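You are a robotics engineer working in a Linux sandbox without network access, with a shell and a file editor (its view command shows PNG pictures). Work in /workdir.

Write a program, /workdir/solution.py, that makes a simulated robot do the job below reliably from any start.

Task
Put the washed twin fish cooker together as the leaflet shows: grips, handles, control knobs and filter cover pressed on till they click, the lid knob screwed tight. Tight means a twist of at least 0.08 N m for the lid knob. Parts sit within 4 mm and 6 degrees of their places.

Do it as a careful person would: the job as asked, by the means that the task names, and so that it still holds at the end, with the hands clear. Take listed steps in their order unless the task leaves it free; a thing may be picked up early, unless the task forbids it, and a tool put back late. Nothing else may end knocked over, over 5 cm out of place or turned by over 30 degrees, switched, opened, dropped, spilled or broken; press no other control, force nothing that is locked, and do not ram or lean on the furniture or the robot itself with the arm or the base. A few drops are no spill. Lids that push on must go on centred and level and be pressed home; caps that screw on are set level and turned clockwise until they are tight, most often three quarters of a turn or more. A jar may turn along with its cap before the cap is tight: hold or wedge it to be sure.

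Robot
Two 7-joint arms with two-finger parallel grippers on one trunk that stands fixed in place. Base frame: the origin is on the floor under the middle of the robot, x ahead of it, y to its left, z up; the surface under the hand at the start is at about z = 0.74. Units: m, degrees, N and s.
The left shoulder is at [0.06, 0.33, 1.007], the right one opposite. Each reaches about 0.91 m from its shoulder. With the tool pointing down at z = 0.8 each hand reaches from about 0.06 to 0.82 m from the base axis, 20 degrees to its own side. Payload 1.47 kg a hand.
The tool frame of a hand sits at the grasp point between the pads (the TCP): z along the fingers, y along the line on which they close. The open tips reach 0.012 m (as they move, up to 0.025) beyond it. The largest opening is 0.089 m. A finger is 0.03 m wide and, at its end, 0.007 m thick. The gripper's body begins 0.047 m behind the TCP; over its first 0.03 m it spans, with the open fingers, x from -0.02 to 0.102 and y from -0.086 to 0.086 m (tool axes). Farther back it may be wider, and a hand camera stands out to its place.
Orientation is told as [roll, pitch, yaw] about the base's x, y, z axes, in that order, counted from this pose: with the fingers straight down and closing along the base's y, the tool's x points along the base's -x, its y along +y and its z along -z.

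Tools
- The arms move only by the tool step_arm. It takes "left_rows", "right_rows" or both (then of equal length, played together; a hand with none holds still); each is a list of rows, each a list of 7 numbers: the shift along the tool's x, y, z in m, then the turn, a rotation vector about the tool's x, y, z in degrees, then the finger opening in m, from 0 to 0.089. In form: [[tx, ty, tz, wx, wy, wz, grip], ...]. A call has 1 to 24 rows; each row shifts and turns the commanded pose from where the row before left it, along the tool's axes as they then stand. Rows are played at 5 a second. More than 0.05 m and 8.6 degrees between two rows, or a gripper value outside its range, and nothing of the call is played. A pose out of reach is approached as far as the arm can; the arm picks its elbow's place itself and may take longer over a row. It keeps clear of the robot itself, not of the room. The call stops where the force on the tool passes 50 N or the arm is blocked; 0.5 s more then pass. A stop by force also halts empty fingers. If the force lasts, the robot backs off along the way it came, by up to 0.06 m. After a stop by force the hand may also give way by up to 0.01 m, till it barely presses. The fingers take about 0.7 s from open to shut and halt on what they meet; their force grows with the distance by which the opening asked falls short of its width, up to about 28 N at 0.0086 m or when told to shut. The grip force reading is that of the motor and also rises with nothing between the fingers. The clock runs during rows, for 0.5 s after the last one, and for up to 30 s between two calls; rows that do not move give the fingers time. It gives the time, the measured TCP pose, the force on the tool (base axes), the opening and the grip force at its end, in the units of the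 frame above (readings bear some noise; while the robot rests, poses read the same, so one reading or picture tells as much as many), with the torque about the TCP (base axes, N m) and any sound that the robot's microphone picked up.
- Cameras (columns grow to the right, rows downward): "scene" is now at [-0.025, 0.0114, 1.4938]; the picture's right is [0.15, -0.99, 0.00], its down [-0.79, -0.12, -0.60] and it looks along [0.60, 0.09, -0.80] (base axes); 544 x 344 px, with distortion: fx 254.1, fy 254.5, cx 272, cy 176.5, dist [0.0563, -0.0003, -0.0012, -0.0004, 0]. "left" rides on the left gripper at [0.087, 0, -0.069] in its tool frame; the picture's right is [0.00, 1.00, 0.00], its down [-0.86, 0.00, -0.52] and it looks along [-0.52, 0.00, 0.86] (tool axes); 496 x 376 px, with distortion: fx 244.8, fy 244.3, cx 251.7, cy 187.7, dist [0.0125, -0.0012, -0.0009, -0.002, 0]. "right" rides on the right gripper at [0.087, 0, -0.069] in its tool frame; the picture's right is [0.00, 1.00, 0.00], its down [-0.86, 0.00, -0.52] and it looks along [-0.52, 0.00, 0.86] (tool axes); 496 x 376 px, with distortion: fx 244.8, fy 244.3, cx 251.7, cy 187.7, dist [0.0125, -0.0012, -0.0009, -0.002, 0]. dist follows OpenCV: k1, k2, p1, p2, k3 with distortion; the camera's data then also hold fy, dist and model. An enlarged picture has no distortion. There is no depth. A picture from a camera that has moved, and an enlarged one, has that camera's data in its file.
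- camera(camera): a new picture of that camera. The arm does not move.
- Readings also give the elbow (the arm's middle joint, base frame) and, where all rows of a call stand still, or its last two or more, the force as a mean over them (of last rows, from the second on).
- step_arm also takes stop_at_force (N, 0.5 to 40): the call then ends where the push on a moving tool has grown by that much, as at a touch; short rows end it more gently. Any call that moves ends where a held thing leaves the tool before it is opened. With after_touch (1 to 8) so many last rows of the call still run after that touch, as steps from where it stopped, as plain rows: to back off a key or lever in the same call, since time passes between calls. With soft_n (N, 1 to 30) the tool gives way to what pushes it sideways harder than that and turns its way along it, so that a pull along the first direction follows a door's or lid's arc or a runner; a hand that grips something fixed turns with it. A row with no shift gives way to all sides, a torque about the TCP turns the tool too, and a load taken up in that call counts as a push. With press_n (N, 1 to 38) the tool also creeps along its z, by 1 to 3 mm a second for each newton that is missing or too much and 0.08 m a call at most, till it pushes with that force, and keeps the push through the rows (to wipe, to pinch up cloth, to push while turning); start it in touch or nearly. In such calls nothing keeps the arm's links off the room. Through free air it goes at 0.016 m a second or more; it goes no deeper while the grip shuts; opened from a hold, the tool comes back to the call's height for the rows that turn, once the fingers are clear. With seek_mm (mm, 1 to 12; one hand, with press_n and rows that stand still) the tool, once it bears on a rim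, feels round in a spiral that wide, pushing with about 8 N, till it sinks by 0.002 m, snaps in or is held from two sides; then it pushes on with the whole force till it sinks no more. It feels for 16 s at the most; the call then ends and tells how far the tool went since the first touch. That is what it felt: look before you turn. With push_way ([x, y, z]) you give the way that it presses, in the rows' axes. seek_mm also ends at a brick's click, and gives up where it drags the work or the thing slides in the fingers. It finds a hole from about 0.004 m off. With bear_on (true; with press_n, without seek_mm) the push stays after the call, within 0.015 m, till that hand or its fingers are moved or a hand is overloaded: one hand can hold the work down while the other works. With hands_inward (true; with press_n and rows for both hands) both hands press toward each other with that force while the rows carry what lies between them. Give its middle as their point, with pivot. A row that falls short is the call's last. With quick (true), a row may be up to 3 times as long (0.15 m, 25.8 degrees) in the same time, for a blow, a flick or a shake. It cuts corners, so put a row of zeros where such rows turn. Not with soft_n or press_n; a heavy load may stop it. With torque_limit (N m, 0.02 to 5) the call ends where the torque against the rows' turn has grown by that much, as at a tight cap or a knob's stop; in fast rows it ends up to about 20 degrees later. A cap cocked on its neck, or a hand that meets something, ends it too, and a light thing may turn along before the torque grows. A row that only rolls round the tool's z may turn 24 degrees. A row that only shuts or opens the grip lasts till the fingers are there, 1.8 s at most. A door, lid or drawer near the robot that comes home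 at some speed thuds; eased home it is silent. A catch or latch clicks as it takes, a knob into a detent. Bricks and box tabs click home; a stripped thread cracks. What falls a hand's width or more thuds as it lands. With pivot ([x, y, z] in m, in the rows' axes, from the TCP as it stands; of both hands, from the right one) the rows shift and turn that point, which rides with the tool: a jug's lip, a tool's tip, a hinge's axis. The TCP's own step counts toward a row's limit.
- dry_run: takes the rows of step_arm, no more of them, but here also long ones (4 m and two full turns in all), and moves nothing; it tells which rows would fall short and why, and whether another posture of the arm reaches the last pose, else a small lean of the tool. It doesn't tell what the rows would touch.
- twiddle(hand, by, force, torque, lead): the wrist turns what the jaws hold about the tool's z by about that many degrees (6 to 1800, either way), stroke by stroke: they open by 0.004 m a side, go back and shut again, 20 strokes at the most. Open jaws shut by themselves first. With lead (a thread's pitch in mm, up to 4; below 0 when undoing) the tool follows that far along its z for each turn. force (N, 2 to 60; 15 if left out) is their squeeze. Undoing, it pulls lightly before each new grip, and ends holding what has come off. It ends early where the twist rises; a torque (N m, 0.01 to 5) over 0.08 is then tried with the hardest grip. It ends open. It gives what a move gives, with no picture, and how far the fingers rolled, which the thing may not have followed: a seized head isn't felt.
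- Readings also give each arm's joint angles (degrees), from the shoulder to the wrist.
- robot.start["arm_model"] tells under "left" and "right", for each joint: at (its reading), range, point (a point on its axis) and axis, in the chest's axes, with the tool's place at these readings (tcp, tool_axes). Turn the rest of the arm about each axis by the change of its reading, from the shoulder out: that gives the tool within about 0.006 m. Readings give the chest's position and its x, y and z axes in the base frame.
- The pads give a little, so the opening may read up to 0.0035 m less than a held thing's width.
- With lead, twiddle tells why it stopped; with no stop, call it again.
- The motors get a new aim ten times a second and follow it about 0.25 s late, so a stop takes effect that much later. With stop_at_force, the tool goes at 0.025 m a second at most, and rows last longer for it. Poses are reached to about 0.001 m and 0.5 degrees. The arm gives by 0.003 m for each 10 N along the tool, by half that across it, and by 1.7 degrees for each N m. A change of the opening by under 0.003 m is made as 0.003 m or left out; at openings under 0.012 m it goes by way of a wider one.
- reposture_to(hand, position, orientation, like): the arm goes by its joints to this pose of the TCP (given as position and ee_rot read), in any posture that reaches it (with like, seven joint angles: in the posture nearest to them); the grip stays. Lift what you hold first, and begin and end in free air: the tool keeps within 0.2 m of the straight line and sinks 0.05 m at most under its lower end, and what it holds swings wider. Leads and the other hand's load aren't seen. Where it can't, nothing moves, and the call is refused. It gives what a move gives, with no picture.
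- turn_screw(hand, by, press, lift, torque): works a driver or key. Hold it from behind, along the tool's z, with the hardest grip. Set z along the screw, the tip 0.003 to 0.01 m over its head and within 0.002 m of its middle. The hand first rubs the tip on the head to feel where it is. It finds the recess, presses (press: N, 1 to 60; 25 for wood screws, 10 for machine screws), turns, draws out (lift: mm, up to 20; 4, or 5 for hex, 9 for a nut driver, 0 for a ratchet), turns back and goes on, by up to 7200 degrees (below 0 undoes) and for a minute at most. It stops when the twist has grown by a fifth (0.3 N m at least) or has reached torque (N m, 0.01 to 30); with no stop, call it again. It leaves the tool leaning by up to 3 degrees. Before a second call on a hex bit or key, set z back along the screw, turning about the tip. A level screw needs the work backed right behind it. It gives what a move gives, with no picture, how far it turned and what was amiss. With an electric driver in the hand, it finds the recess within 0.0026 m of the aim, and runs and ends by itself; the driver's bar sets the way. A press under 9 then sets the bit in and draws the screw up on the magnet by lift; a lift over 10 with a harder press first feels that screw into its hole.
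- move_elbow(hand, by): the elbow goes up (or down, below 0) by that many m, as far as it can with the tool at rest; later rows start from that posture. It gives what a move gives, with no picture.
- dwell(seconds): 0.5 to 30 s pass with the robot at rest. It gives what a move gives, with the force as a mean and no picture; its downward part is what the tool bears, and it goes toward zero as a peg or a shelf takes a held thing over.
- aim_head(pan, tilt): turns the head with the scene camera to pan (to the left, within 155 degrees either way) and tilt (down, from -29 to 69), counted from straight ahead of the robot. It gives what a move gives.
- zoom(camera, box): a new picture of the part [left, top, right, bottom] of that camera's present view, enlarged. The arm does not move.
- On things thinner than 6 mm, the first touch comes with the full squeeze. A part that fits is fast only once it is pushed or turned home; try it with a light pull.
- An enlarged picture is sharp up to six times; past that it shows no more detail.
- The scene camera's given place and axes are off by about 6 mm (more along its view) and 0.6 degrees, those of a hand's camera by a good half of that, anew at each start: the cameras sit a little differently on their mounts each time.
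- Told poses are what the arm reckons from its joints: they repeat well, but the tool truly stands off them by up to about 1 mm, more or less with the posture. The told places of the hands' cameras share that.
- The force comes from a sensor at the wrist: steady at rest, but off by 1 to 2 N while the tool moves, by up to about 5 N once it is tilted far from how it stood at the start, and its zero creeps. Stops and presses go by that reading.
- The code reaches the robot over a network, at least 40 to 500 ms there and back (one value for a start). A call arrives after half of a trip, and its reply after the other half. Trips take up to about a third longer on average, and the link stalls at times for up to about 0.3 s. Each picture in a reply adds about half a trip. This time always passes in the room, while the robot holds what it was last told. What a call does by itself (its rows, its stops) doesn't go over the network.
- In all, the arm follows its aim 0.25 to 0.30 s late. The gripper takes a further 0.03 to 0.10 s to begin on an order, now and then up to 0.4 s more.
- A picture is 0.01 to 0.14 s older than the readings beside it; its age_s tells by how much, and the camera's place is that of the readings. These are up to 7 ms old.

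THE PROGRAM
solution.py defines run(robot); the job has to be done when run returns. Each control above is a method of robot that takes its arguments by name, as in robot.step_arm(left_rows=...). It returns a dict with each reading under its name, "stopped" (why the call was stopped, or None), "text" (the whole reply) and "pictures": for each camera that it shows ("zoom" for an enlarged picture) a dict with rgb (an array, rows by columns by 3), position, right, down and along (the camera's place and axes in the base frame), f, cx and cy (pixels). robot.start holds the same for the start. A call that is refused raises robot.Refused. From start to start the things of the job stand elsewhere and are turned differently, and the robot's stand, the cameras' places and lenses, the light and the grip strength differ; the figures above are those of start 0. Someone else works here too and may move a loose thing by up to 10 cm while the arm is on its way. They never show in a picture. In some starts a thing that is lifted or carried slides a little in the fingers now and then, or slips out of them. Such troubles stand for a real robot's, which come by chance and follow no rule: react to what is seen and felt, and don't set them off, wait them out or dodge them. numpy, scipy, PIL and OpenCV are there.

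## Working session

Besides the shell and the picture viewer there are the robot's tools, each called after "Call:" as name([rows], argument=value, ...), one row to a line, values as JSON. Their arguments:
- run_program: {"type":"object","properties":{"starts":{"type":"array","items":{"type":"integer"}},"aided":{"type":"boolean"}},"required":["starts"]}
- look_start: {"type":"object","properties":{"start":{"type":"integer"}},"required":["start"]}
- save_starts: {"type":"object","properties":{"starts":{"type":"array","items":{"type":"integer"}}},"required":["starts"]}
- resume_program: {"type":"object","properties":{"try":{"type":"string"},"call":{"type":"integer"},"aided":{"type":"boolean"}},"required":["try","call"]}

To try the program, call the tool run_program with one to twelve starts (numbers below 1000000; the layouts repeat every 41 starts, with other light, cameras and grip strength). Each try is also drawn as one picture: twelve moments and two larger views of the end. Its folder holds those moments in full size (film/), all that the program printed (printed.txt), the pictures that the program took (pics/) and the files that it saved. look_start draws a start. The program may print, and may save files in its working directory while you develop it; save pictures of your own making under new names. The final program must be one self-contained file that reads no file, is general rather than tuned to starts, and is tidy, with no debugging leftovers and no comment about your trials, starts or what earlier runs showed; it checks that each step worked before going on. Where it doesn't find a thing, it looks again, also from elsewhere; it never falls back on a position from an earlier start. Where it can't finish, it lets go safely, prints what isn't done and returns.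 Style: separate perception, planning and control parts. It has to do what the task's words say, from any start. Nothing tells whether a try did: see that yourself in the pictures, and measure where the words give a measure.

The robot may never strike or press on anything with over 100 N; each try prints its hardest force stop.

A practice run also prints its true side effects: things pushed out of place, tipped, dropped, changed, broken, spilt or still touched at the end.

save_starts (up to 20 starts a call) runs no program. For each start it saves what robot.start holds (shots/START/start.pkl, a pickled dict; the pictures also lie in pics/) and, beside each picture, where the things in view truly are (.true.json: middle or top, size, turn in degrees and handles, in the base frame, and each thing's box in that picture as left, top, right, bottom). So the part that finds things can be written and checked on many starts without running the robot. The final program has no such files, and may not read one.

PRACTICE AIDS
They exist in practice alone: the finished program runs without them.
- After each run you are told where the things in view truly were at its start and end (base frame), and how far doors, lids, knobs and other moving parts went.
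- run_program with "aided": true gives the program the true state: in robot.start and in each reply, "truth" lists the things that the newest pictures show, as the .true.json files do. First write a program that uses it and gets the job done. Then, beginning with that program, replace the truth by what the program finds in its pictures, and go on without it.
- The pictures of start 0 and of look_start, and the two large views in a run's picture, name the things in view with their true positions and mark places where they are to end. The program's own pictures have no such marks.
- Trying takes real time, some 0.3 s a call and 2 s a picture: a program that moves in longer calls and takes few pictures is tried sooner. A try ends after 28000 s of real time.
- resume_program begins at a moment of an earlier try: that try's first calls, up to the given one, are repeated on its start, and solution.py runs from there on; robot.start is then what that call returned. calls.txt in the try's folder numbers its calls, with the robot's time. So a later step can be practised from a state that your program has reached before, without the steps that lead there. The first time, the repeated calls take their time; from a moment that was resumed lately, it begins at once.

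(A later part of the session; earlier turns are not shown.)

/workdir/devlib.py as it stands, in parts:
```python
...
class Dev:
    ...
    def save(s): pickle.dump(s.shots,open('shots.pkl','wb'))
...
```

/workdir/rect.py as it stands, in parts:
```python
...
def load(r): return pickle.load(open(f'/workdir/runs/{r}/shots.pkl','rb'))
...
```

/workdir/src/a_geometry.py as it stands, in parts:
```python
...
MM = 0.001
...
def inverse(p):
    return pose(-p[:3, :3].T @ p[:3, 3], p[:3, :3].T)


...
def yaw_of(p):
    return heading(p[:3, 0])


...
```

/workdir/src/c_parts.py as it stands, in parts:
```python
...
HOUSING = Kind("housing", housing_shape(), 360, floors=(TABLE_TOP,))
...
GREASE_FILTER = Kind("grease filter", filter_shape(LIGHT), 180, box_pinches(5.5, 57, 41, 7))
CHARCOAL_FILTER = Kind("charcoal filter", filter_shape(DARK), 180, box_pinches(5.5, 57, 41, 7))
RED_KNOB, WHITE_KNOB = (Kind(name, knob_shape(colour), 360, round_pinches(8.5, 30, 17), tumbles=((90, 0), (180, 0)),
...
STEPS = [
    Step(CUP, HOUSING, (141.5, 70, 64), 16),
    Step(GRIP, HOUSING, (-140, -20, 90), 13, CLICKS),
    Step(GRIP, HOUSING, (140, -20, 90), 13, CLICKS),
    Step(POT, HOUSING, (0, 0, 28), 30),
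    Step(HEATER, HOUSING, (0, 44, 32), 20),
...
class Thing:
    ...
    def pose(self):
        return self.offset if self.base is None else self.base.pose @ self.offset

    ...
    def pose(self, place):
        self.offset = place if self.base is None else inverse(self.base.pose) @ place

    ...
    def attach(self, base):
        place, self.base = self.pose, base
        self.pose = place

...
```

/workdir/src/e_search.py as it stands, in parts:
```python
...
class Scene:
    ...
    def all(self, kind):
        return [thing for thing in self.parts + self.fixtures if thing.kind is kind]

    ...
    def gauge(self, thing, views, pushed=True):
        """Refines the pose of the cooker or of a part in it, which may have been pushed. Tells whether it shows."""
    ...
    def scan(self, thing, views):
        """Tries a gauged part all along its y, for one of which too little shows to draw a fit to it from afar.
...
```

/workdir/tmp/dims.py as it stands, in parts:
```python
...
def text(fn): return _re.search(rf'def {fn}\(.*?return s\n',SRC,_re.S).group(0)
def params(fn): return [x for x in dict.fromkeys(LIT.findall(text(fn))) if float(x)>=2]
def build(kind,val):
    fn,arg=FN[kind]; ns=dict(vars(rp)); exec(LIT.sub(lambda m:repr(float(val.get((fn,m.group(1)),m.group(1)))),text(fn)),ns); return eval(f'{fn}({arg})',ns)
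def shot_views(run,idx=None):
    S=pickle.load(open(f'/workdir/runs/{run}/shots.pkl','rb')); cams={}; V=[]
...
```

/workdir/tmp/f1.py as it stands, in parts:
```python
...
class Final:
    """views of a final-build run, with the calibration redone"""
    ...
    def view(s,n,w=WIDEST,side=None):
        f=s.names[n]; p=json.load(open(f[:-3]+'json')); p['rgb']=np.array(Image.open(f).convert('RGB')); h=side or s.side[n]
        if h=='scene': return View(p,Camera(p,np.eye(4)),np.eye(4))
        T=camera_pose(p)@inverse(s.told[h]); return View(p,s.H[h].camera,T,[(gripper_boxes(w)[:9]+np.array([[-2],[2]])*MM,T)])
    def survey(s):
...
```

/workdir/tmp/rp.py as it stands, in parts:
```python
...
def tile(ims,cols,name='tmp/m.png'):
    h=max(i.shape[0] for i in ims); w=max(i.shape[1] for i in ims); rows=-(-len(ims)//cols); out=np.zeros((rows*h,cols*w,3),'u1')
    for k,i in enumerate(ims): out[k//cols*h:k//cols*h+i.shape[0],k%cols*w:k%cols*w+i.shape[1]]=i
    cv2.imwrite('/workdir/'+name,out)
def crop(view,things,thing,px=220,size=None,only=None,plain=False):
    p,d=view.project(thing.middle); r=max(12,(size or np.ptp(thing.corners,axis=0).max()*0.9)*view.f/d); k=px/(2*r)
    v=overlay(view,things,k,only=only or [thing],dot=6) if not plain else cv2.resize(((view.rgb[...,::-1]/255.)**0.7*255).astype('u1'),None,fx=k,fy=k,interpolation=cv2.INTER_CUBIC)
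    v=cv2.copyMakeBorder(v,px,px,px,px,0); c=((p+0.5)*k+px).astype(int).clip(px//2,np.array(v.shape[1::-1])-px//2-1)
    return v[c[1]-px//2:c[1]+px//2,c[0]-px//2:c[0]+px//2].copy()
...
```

View /workdir/tmp/m.png

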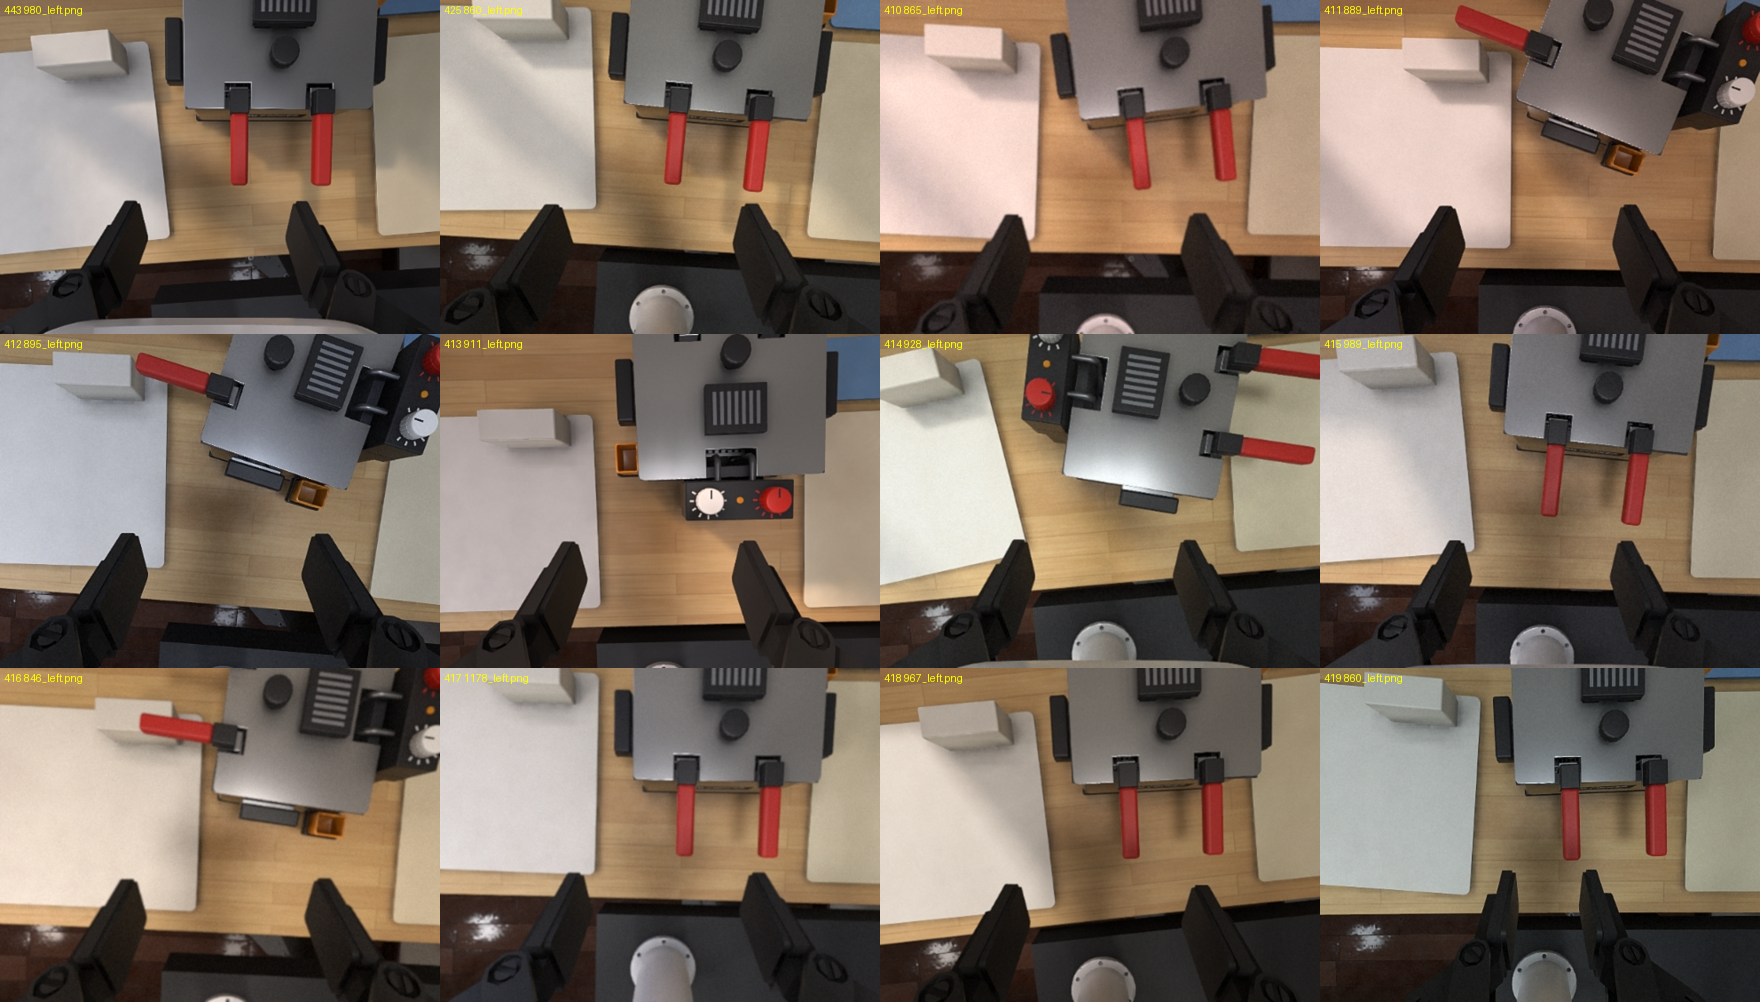

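Call:
save_starts(starts=[411,412,414])

```text
shots/411: start.pkl, pics/000_scene.true.json, pics/000_right.true.json, pics/000_left.true.json
shots/412: start.pkl, pics/000_scene.true.json, pics/000_right.true.json, pics/000_left.true.json
shots/414: start.pkl, pics/000_scene.true.json, pics/000_right.true.json, pics/000_left.true.json
```

```bash
cd /workdir/tmp && export OMP_NUM_THREADS=1 OPENBLAS_NUM_THREADS=1 && cat > fin049b.py <<'EOF'
import glob,json,numpy as np
from PIL import Image,ImageDraw
def pics_by_call(n):
    fs=sorted(glob.glob(f'/workdir/runs/049_start{n}/pics/*.png'),key=lambda f:int(f.split('/')[-1].split('_')[0]))
    fs=[f for f in fs if not f.split('/')[-1].startswith('000')]
    calls=[l.split() for l in open(f'/workdir/runs/049_start{n}/calls.txt') if l[0].isdigit()]
    pc=[c for c in calls if c[3] in('camera','zoom')]
    return calls,pc,fs
if __name__=='__main__':
    ims=[]
    for n in (443,425,410,411,412,413,414,415,416,417,418,419):
        calls,pc,fs=pics_by_call(n)
        tw=max(int(c[0]) for c in calls if c[3]=='twiddle')
        k=sum(int(c[0])>tw for c in pc)
        print(n,len(pc),len(fs),k)
        after=fs[-k:]
        im=Image.open(after[0]).convert('RGB').resize((440,334)); ImageDraw.Draw(im).text((4,4),f'{n} {after[0].split("/")[-1]}',fill='yellow'); ims.append(im)
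    M=Image.new('RGB',(440*4,334*3))
    for i,im in enumerate(ims): M.paste(im,(440*(i%4),334*(i//4)))
    M.save('m.png')
EOF
python fin049b.py
cat > fin049c.py <<'EOF'
import sys
from f1 import *
from fin049b import pics_by_call
n=int(sys.argv[1]); F=Final(f'049_start{n}'); F.survey()
print(n,'housing',ps(F.S.all(HOUSING)[0].pose))
for k in sorted(F.names):
    if k>400:
        p=json.load(open(F.names[k][:-3]+'json'))
        if abs(p['position'][2]-(0.74+0.36))<0.012 and p['along'][2]<-0.95: print(k,np.round(p['position'],3),round(p['f']),end=' | ')
print()
EOF
(python fin049c.py 411 > o1.txt 2>&1; python fin049c.py 414 > o3.txt 2>&1) & python fin049c.py 412 > o2.txt 2>&1; wait; cat o1.txt o2.txt o3.txt
```

```text
443 253 253 17
425 224 224 27
410 220 220 19
411 223 223 15
412 234 234 15
413 223 223 18
414 233 233 17
415 266 266 21
416 205 205 19
417 311 311 15
418 258 258 25
419 217 217 19
411 housing (575 237 740)y161t0
649 [0.593 0.295 1.101] 421 | 653 [0.555 0.182 1.101] 462 | 
412 housing (630 270 740)y168t0
606 [0.646 0.328 1.106] 427 | 611 [0.62  0.211 1.105] 467 | 
414 housing (500 220 740)y-15t0
626 [0.482 0.165 1.091] 438 | 631 [0.511 0.281 1.092] 435 | 
```

View /workdir/tmp/m.png

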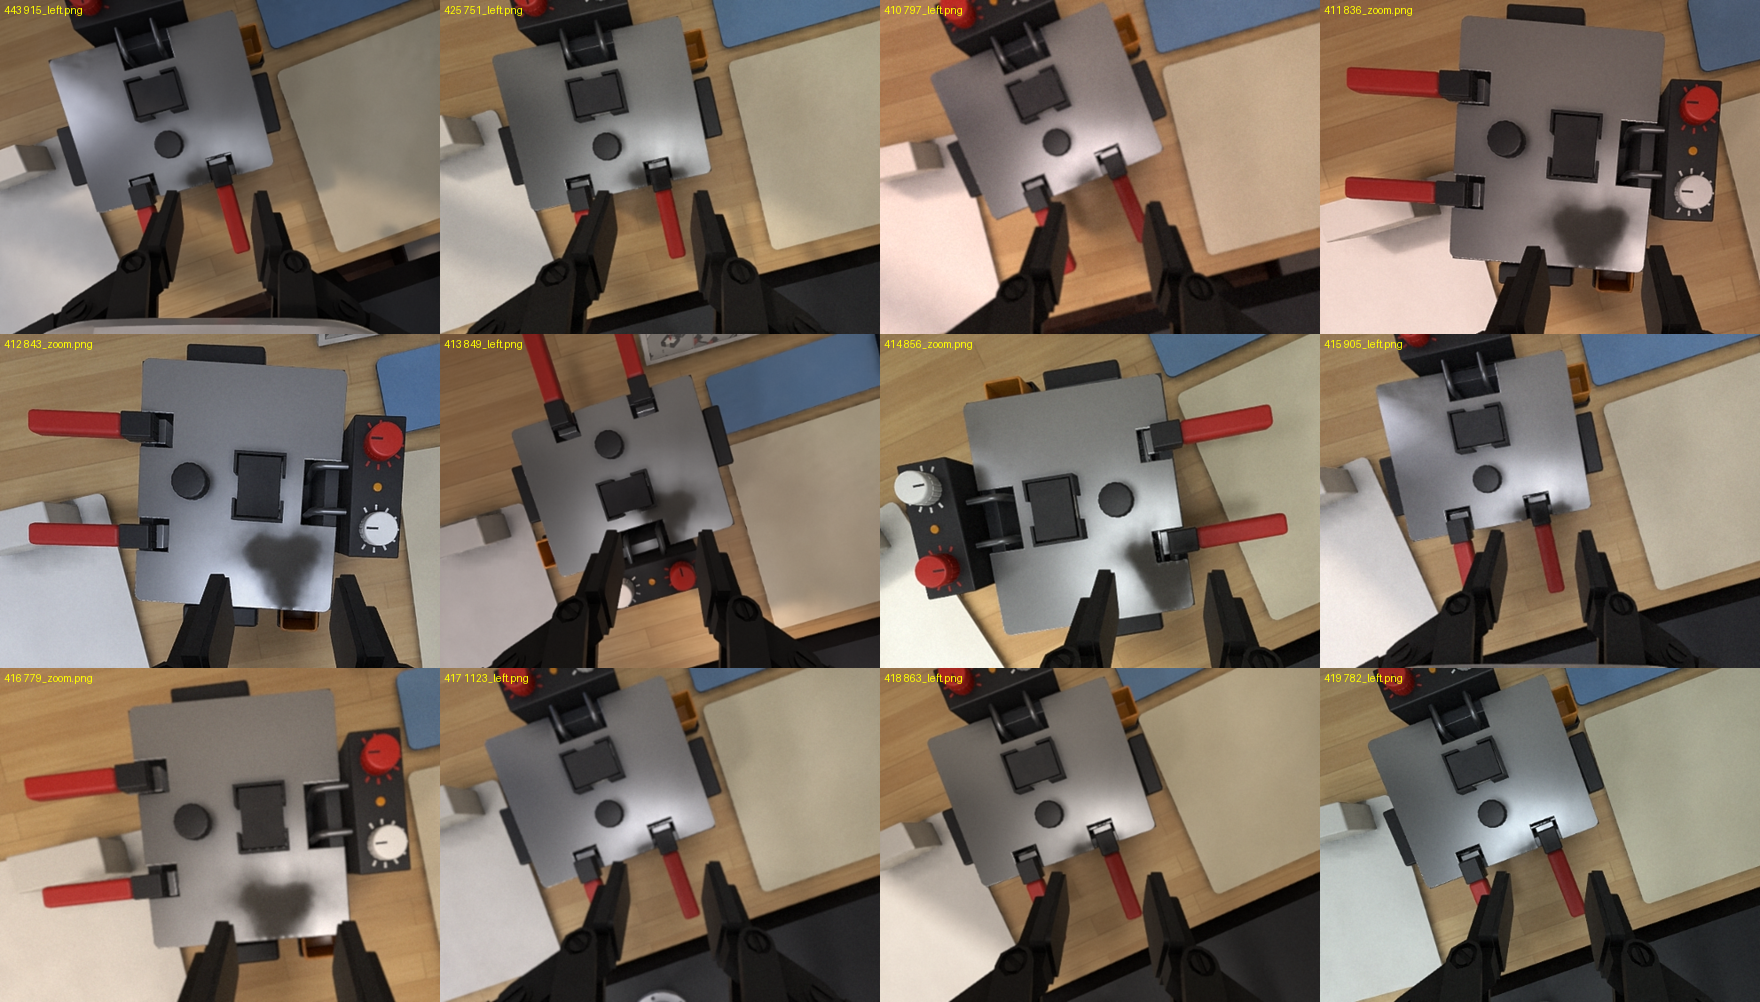

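```bash
cd /workdir/tmp && export OMP_NUM_THREADS=1 OPENBLAS_NUM_THREADS=1 && cat > fin049d.py <<'EOF'
from f1 import *
from fin049b import pics_by_call
out=[]
for n,peer,tw in ((411,(649,653),836),(412,(606,611),843),(414,(626,631),856)):
    F=Final(f'049_start{n}'); F.survey(); S=F.S; H=S.all(HOUSING)[0]
    def put(k):
        st=STEPS[k]; base=[t for t in S.all(st.base) if t.base or t is H][st.which]; th=[t for t in S.all(st.part) if not t.base][0]
        th.attach(base); th.offset=th.seat=pose(np.array(st.seat)*MM); return th
    th=[put(k) for k in range(12)]
    ns=sorted(F.names); i=ns.index(peer[0])
    before=[F.view(k) for k in ns[i-4:i]]; V=[F.view(k) for k in peer]
    S.gauge(H,before+V)
    for t in (th[3],th[8],th[9],th[0]): S.gauge(t,before+V)
    g=th[7]; S.gauge(g,V); S.scan(g,V)
    print(n,'guard off',mmv((inverse(g.due)@g.pose)[:3,3]),round(yaw_of(inverse(g.due)@g.pose),1),'baskets',[mmv((inverse(b.due)@b.pose)[:3,3]) for b in th[8:10]],'cup',mmv((inverse(th[0].due)@th[0].pose)[:3,3]))
    out+=[crop(v,S.parts,g,px=400,size=0.13) for v in V]
    th+=[put(k) for k in range(12,16)]
    j=ns.index(tw); W=[F.view(k) for k in ns[j:j+4]]
    S.gauge(H,W); S.gauge(th[12],W); S.gauge(th[0],W); S.gauge(th[14],W)
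    for b in th[8:10]: S.gauge(b,W); S.scan(b,W)
    print('   under lid: baskets',[mmv((inverse(b.due)@b.pose)[:3,3]) for b in th[8:10]],'cup',mmv((inverse(th[0].due)@th[0].pose)[:3,3]),'charcoal',mmv((inverse(th[14].due)@th[14].pose)[:3,3]))
tile(out,3)
EOF
python fin049d.py
```

```text
411 guard off (-0.3 -0.0 -0.0) 0.0 baskets ['(0.6 0.6 0.1)', '(-0.2 -0.5 0.0)'] cup (-0.7 -0.1 -0.0)
   under lid: baskets ['(0.0 1.1 0.0)', '(-0.8 -0.6 0.0)'] cup (-1.1 0.1 -0.0) charcoal (0.3 -1.1 0.1)
412 guard off (-0.3 -0.3 -0.0) 0.2 baskets ['(0.6 0.5 0.0)', '(-0.5 -0.4 0.0)'] cup (-1.4 -0.5 -0.0)
   under lid: baskets ['(0.6 1.2 0.0)', '(-0.7 -0.3 -0.0)'] cup (-1.4 -0.5 -0.0) charcoal (1.3 0.2 -0.0)
414 guard off (-0.3 1.5 -0.0) -0.1 baskets ['(-0.7 0.4 -0.0)', '(-1.1 -0.2 0.0)'] cup (-3.1 -1.6 -0.0)
   under lid: baskets ['(-0.3 0.5 0.0)', '(-1.2 -0.9 -0.0)'] cup (-2.8 -1.9 0.0) charcoal (-0.2 2.6 0.0)
```

View /workdir/tmp/m.png

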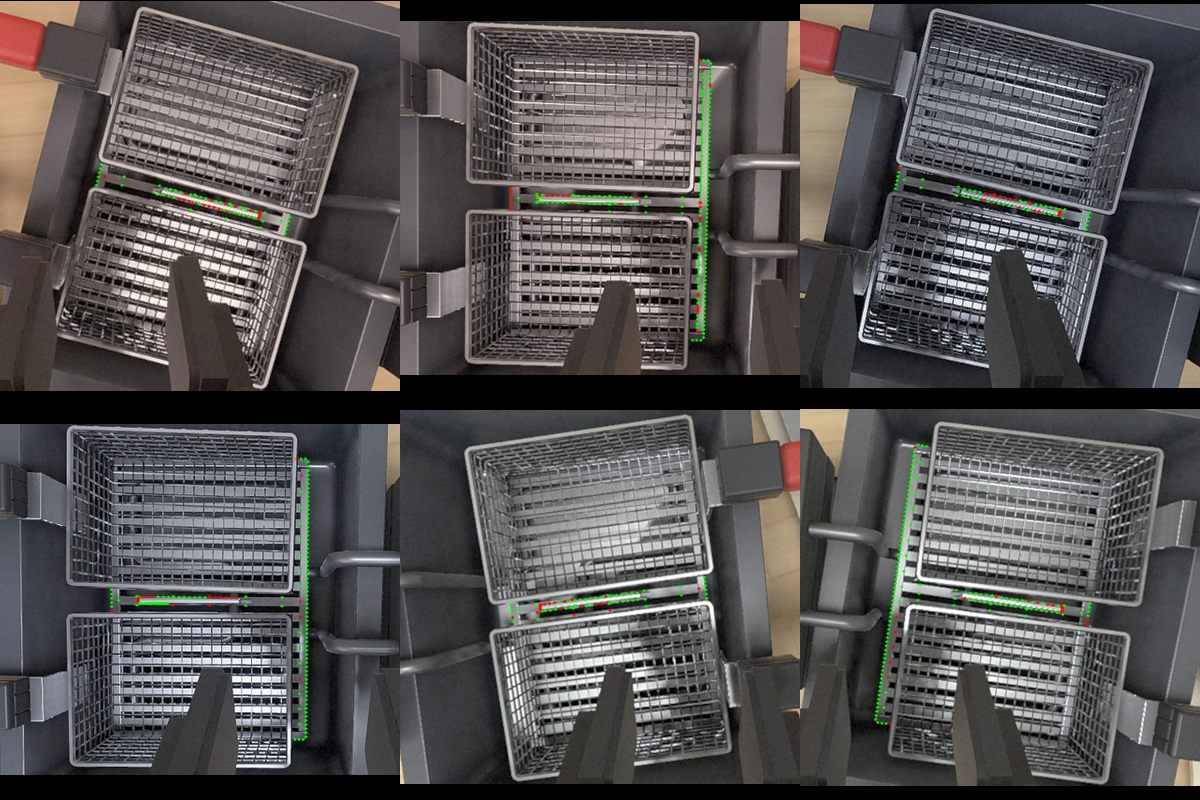

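```bash
cd /workdir && head -30 solution.py && grep -n "open(\|pickle\|imwrite\|\.save(\|truth\|debug\|TODO\|\btrial\|start [0-9]\|time\.sleep\|import " solution.py; echo ---; grep -n "#" solution.py | grep -v "# ====" | head -30; echo ---; grep -n "print(" solution.py
```

```text
"""Assembles the twin fish cooker in the order of its leaflet.

Parts of this file: geometry, models of the things, perception, planning, control, the job.
Lengths are in m and angles in degrees, except in the models, which are written in mm.
"""
import collections
import contextlib
import copy
import functools
import itertools
import re
from dataclasses import dataclass

import cv2
import numpy as np
from scipy import fft
from scipy.linalg import block_diag
from scipy.spatial.transform import Rotation

# ======================================================================================
# Geometry: poses are 4 x 4 matrices
# ======================================================================================

MM = 0.001
UP = np.array([0.0, 0.0, 1.0])


def pose(position=(0, 0, 0), rotation=np.eye(3)):
    result = np.eye(4)
    result[:3, :3], result[:3, 3] = rotation, position
6:import collections
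7:import contextlib
8:import copy
9:import functools
10:import itertools
11:import re
12:from dataclasses import dataclass
14:import cv2
15:import numpy as np
16:from scipy import fft
17:from scipy.linalg import block_diag
18:from scipy.spatial.transform import Rotation
---
21:# Geometry: poses are 4 x 4 matrices
168:# Models: what each thing looks like, the room it takes, where it is held and where it goes
789:# Perception: finding the things in pictures and measuring their poses
1581:# Planning: postures, routes and grasps
2343:# Control: moving, feeling and looking with the hands
2533:# The job
---
2812:                print(f"Trying the {thing.kind.name} again: {trouble}.")
2821:            print(f"A correction was left out: {trouble}.")
3228:            print("The baskets have slid under the lid: lifting it to check the guard.")
3240:        print("All parts are mounted.")
3242:        print(f"Stopped: {trouble}. Not mounted:", ", ".join(step.part.name for step in STEPS[len(fitter.mounted):]))
3247:            print(f"The {part.kind.name} is off its place.")
```

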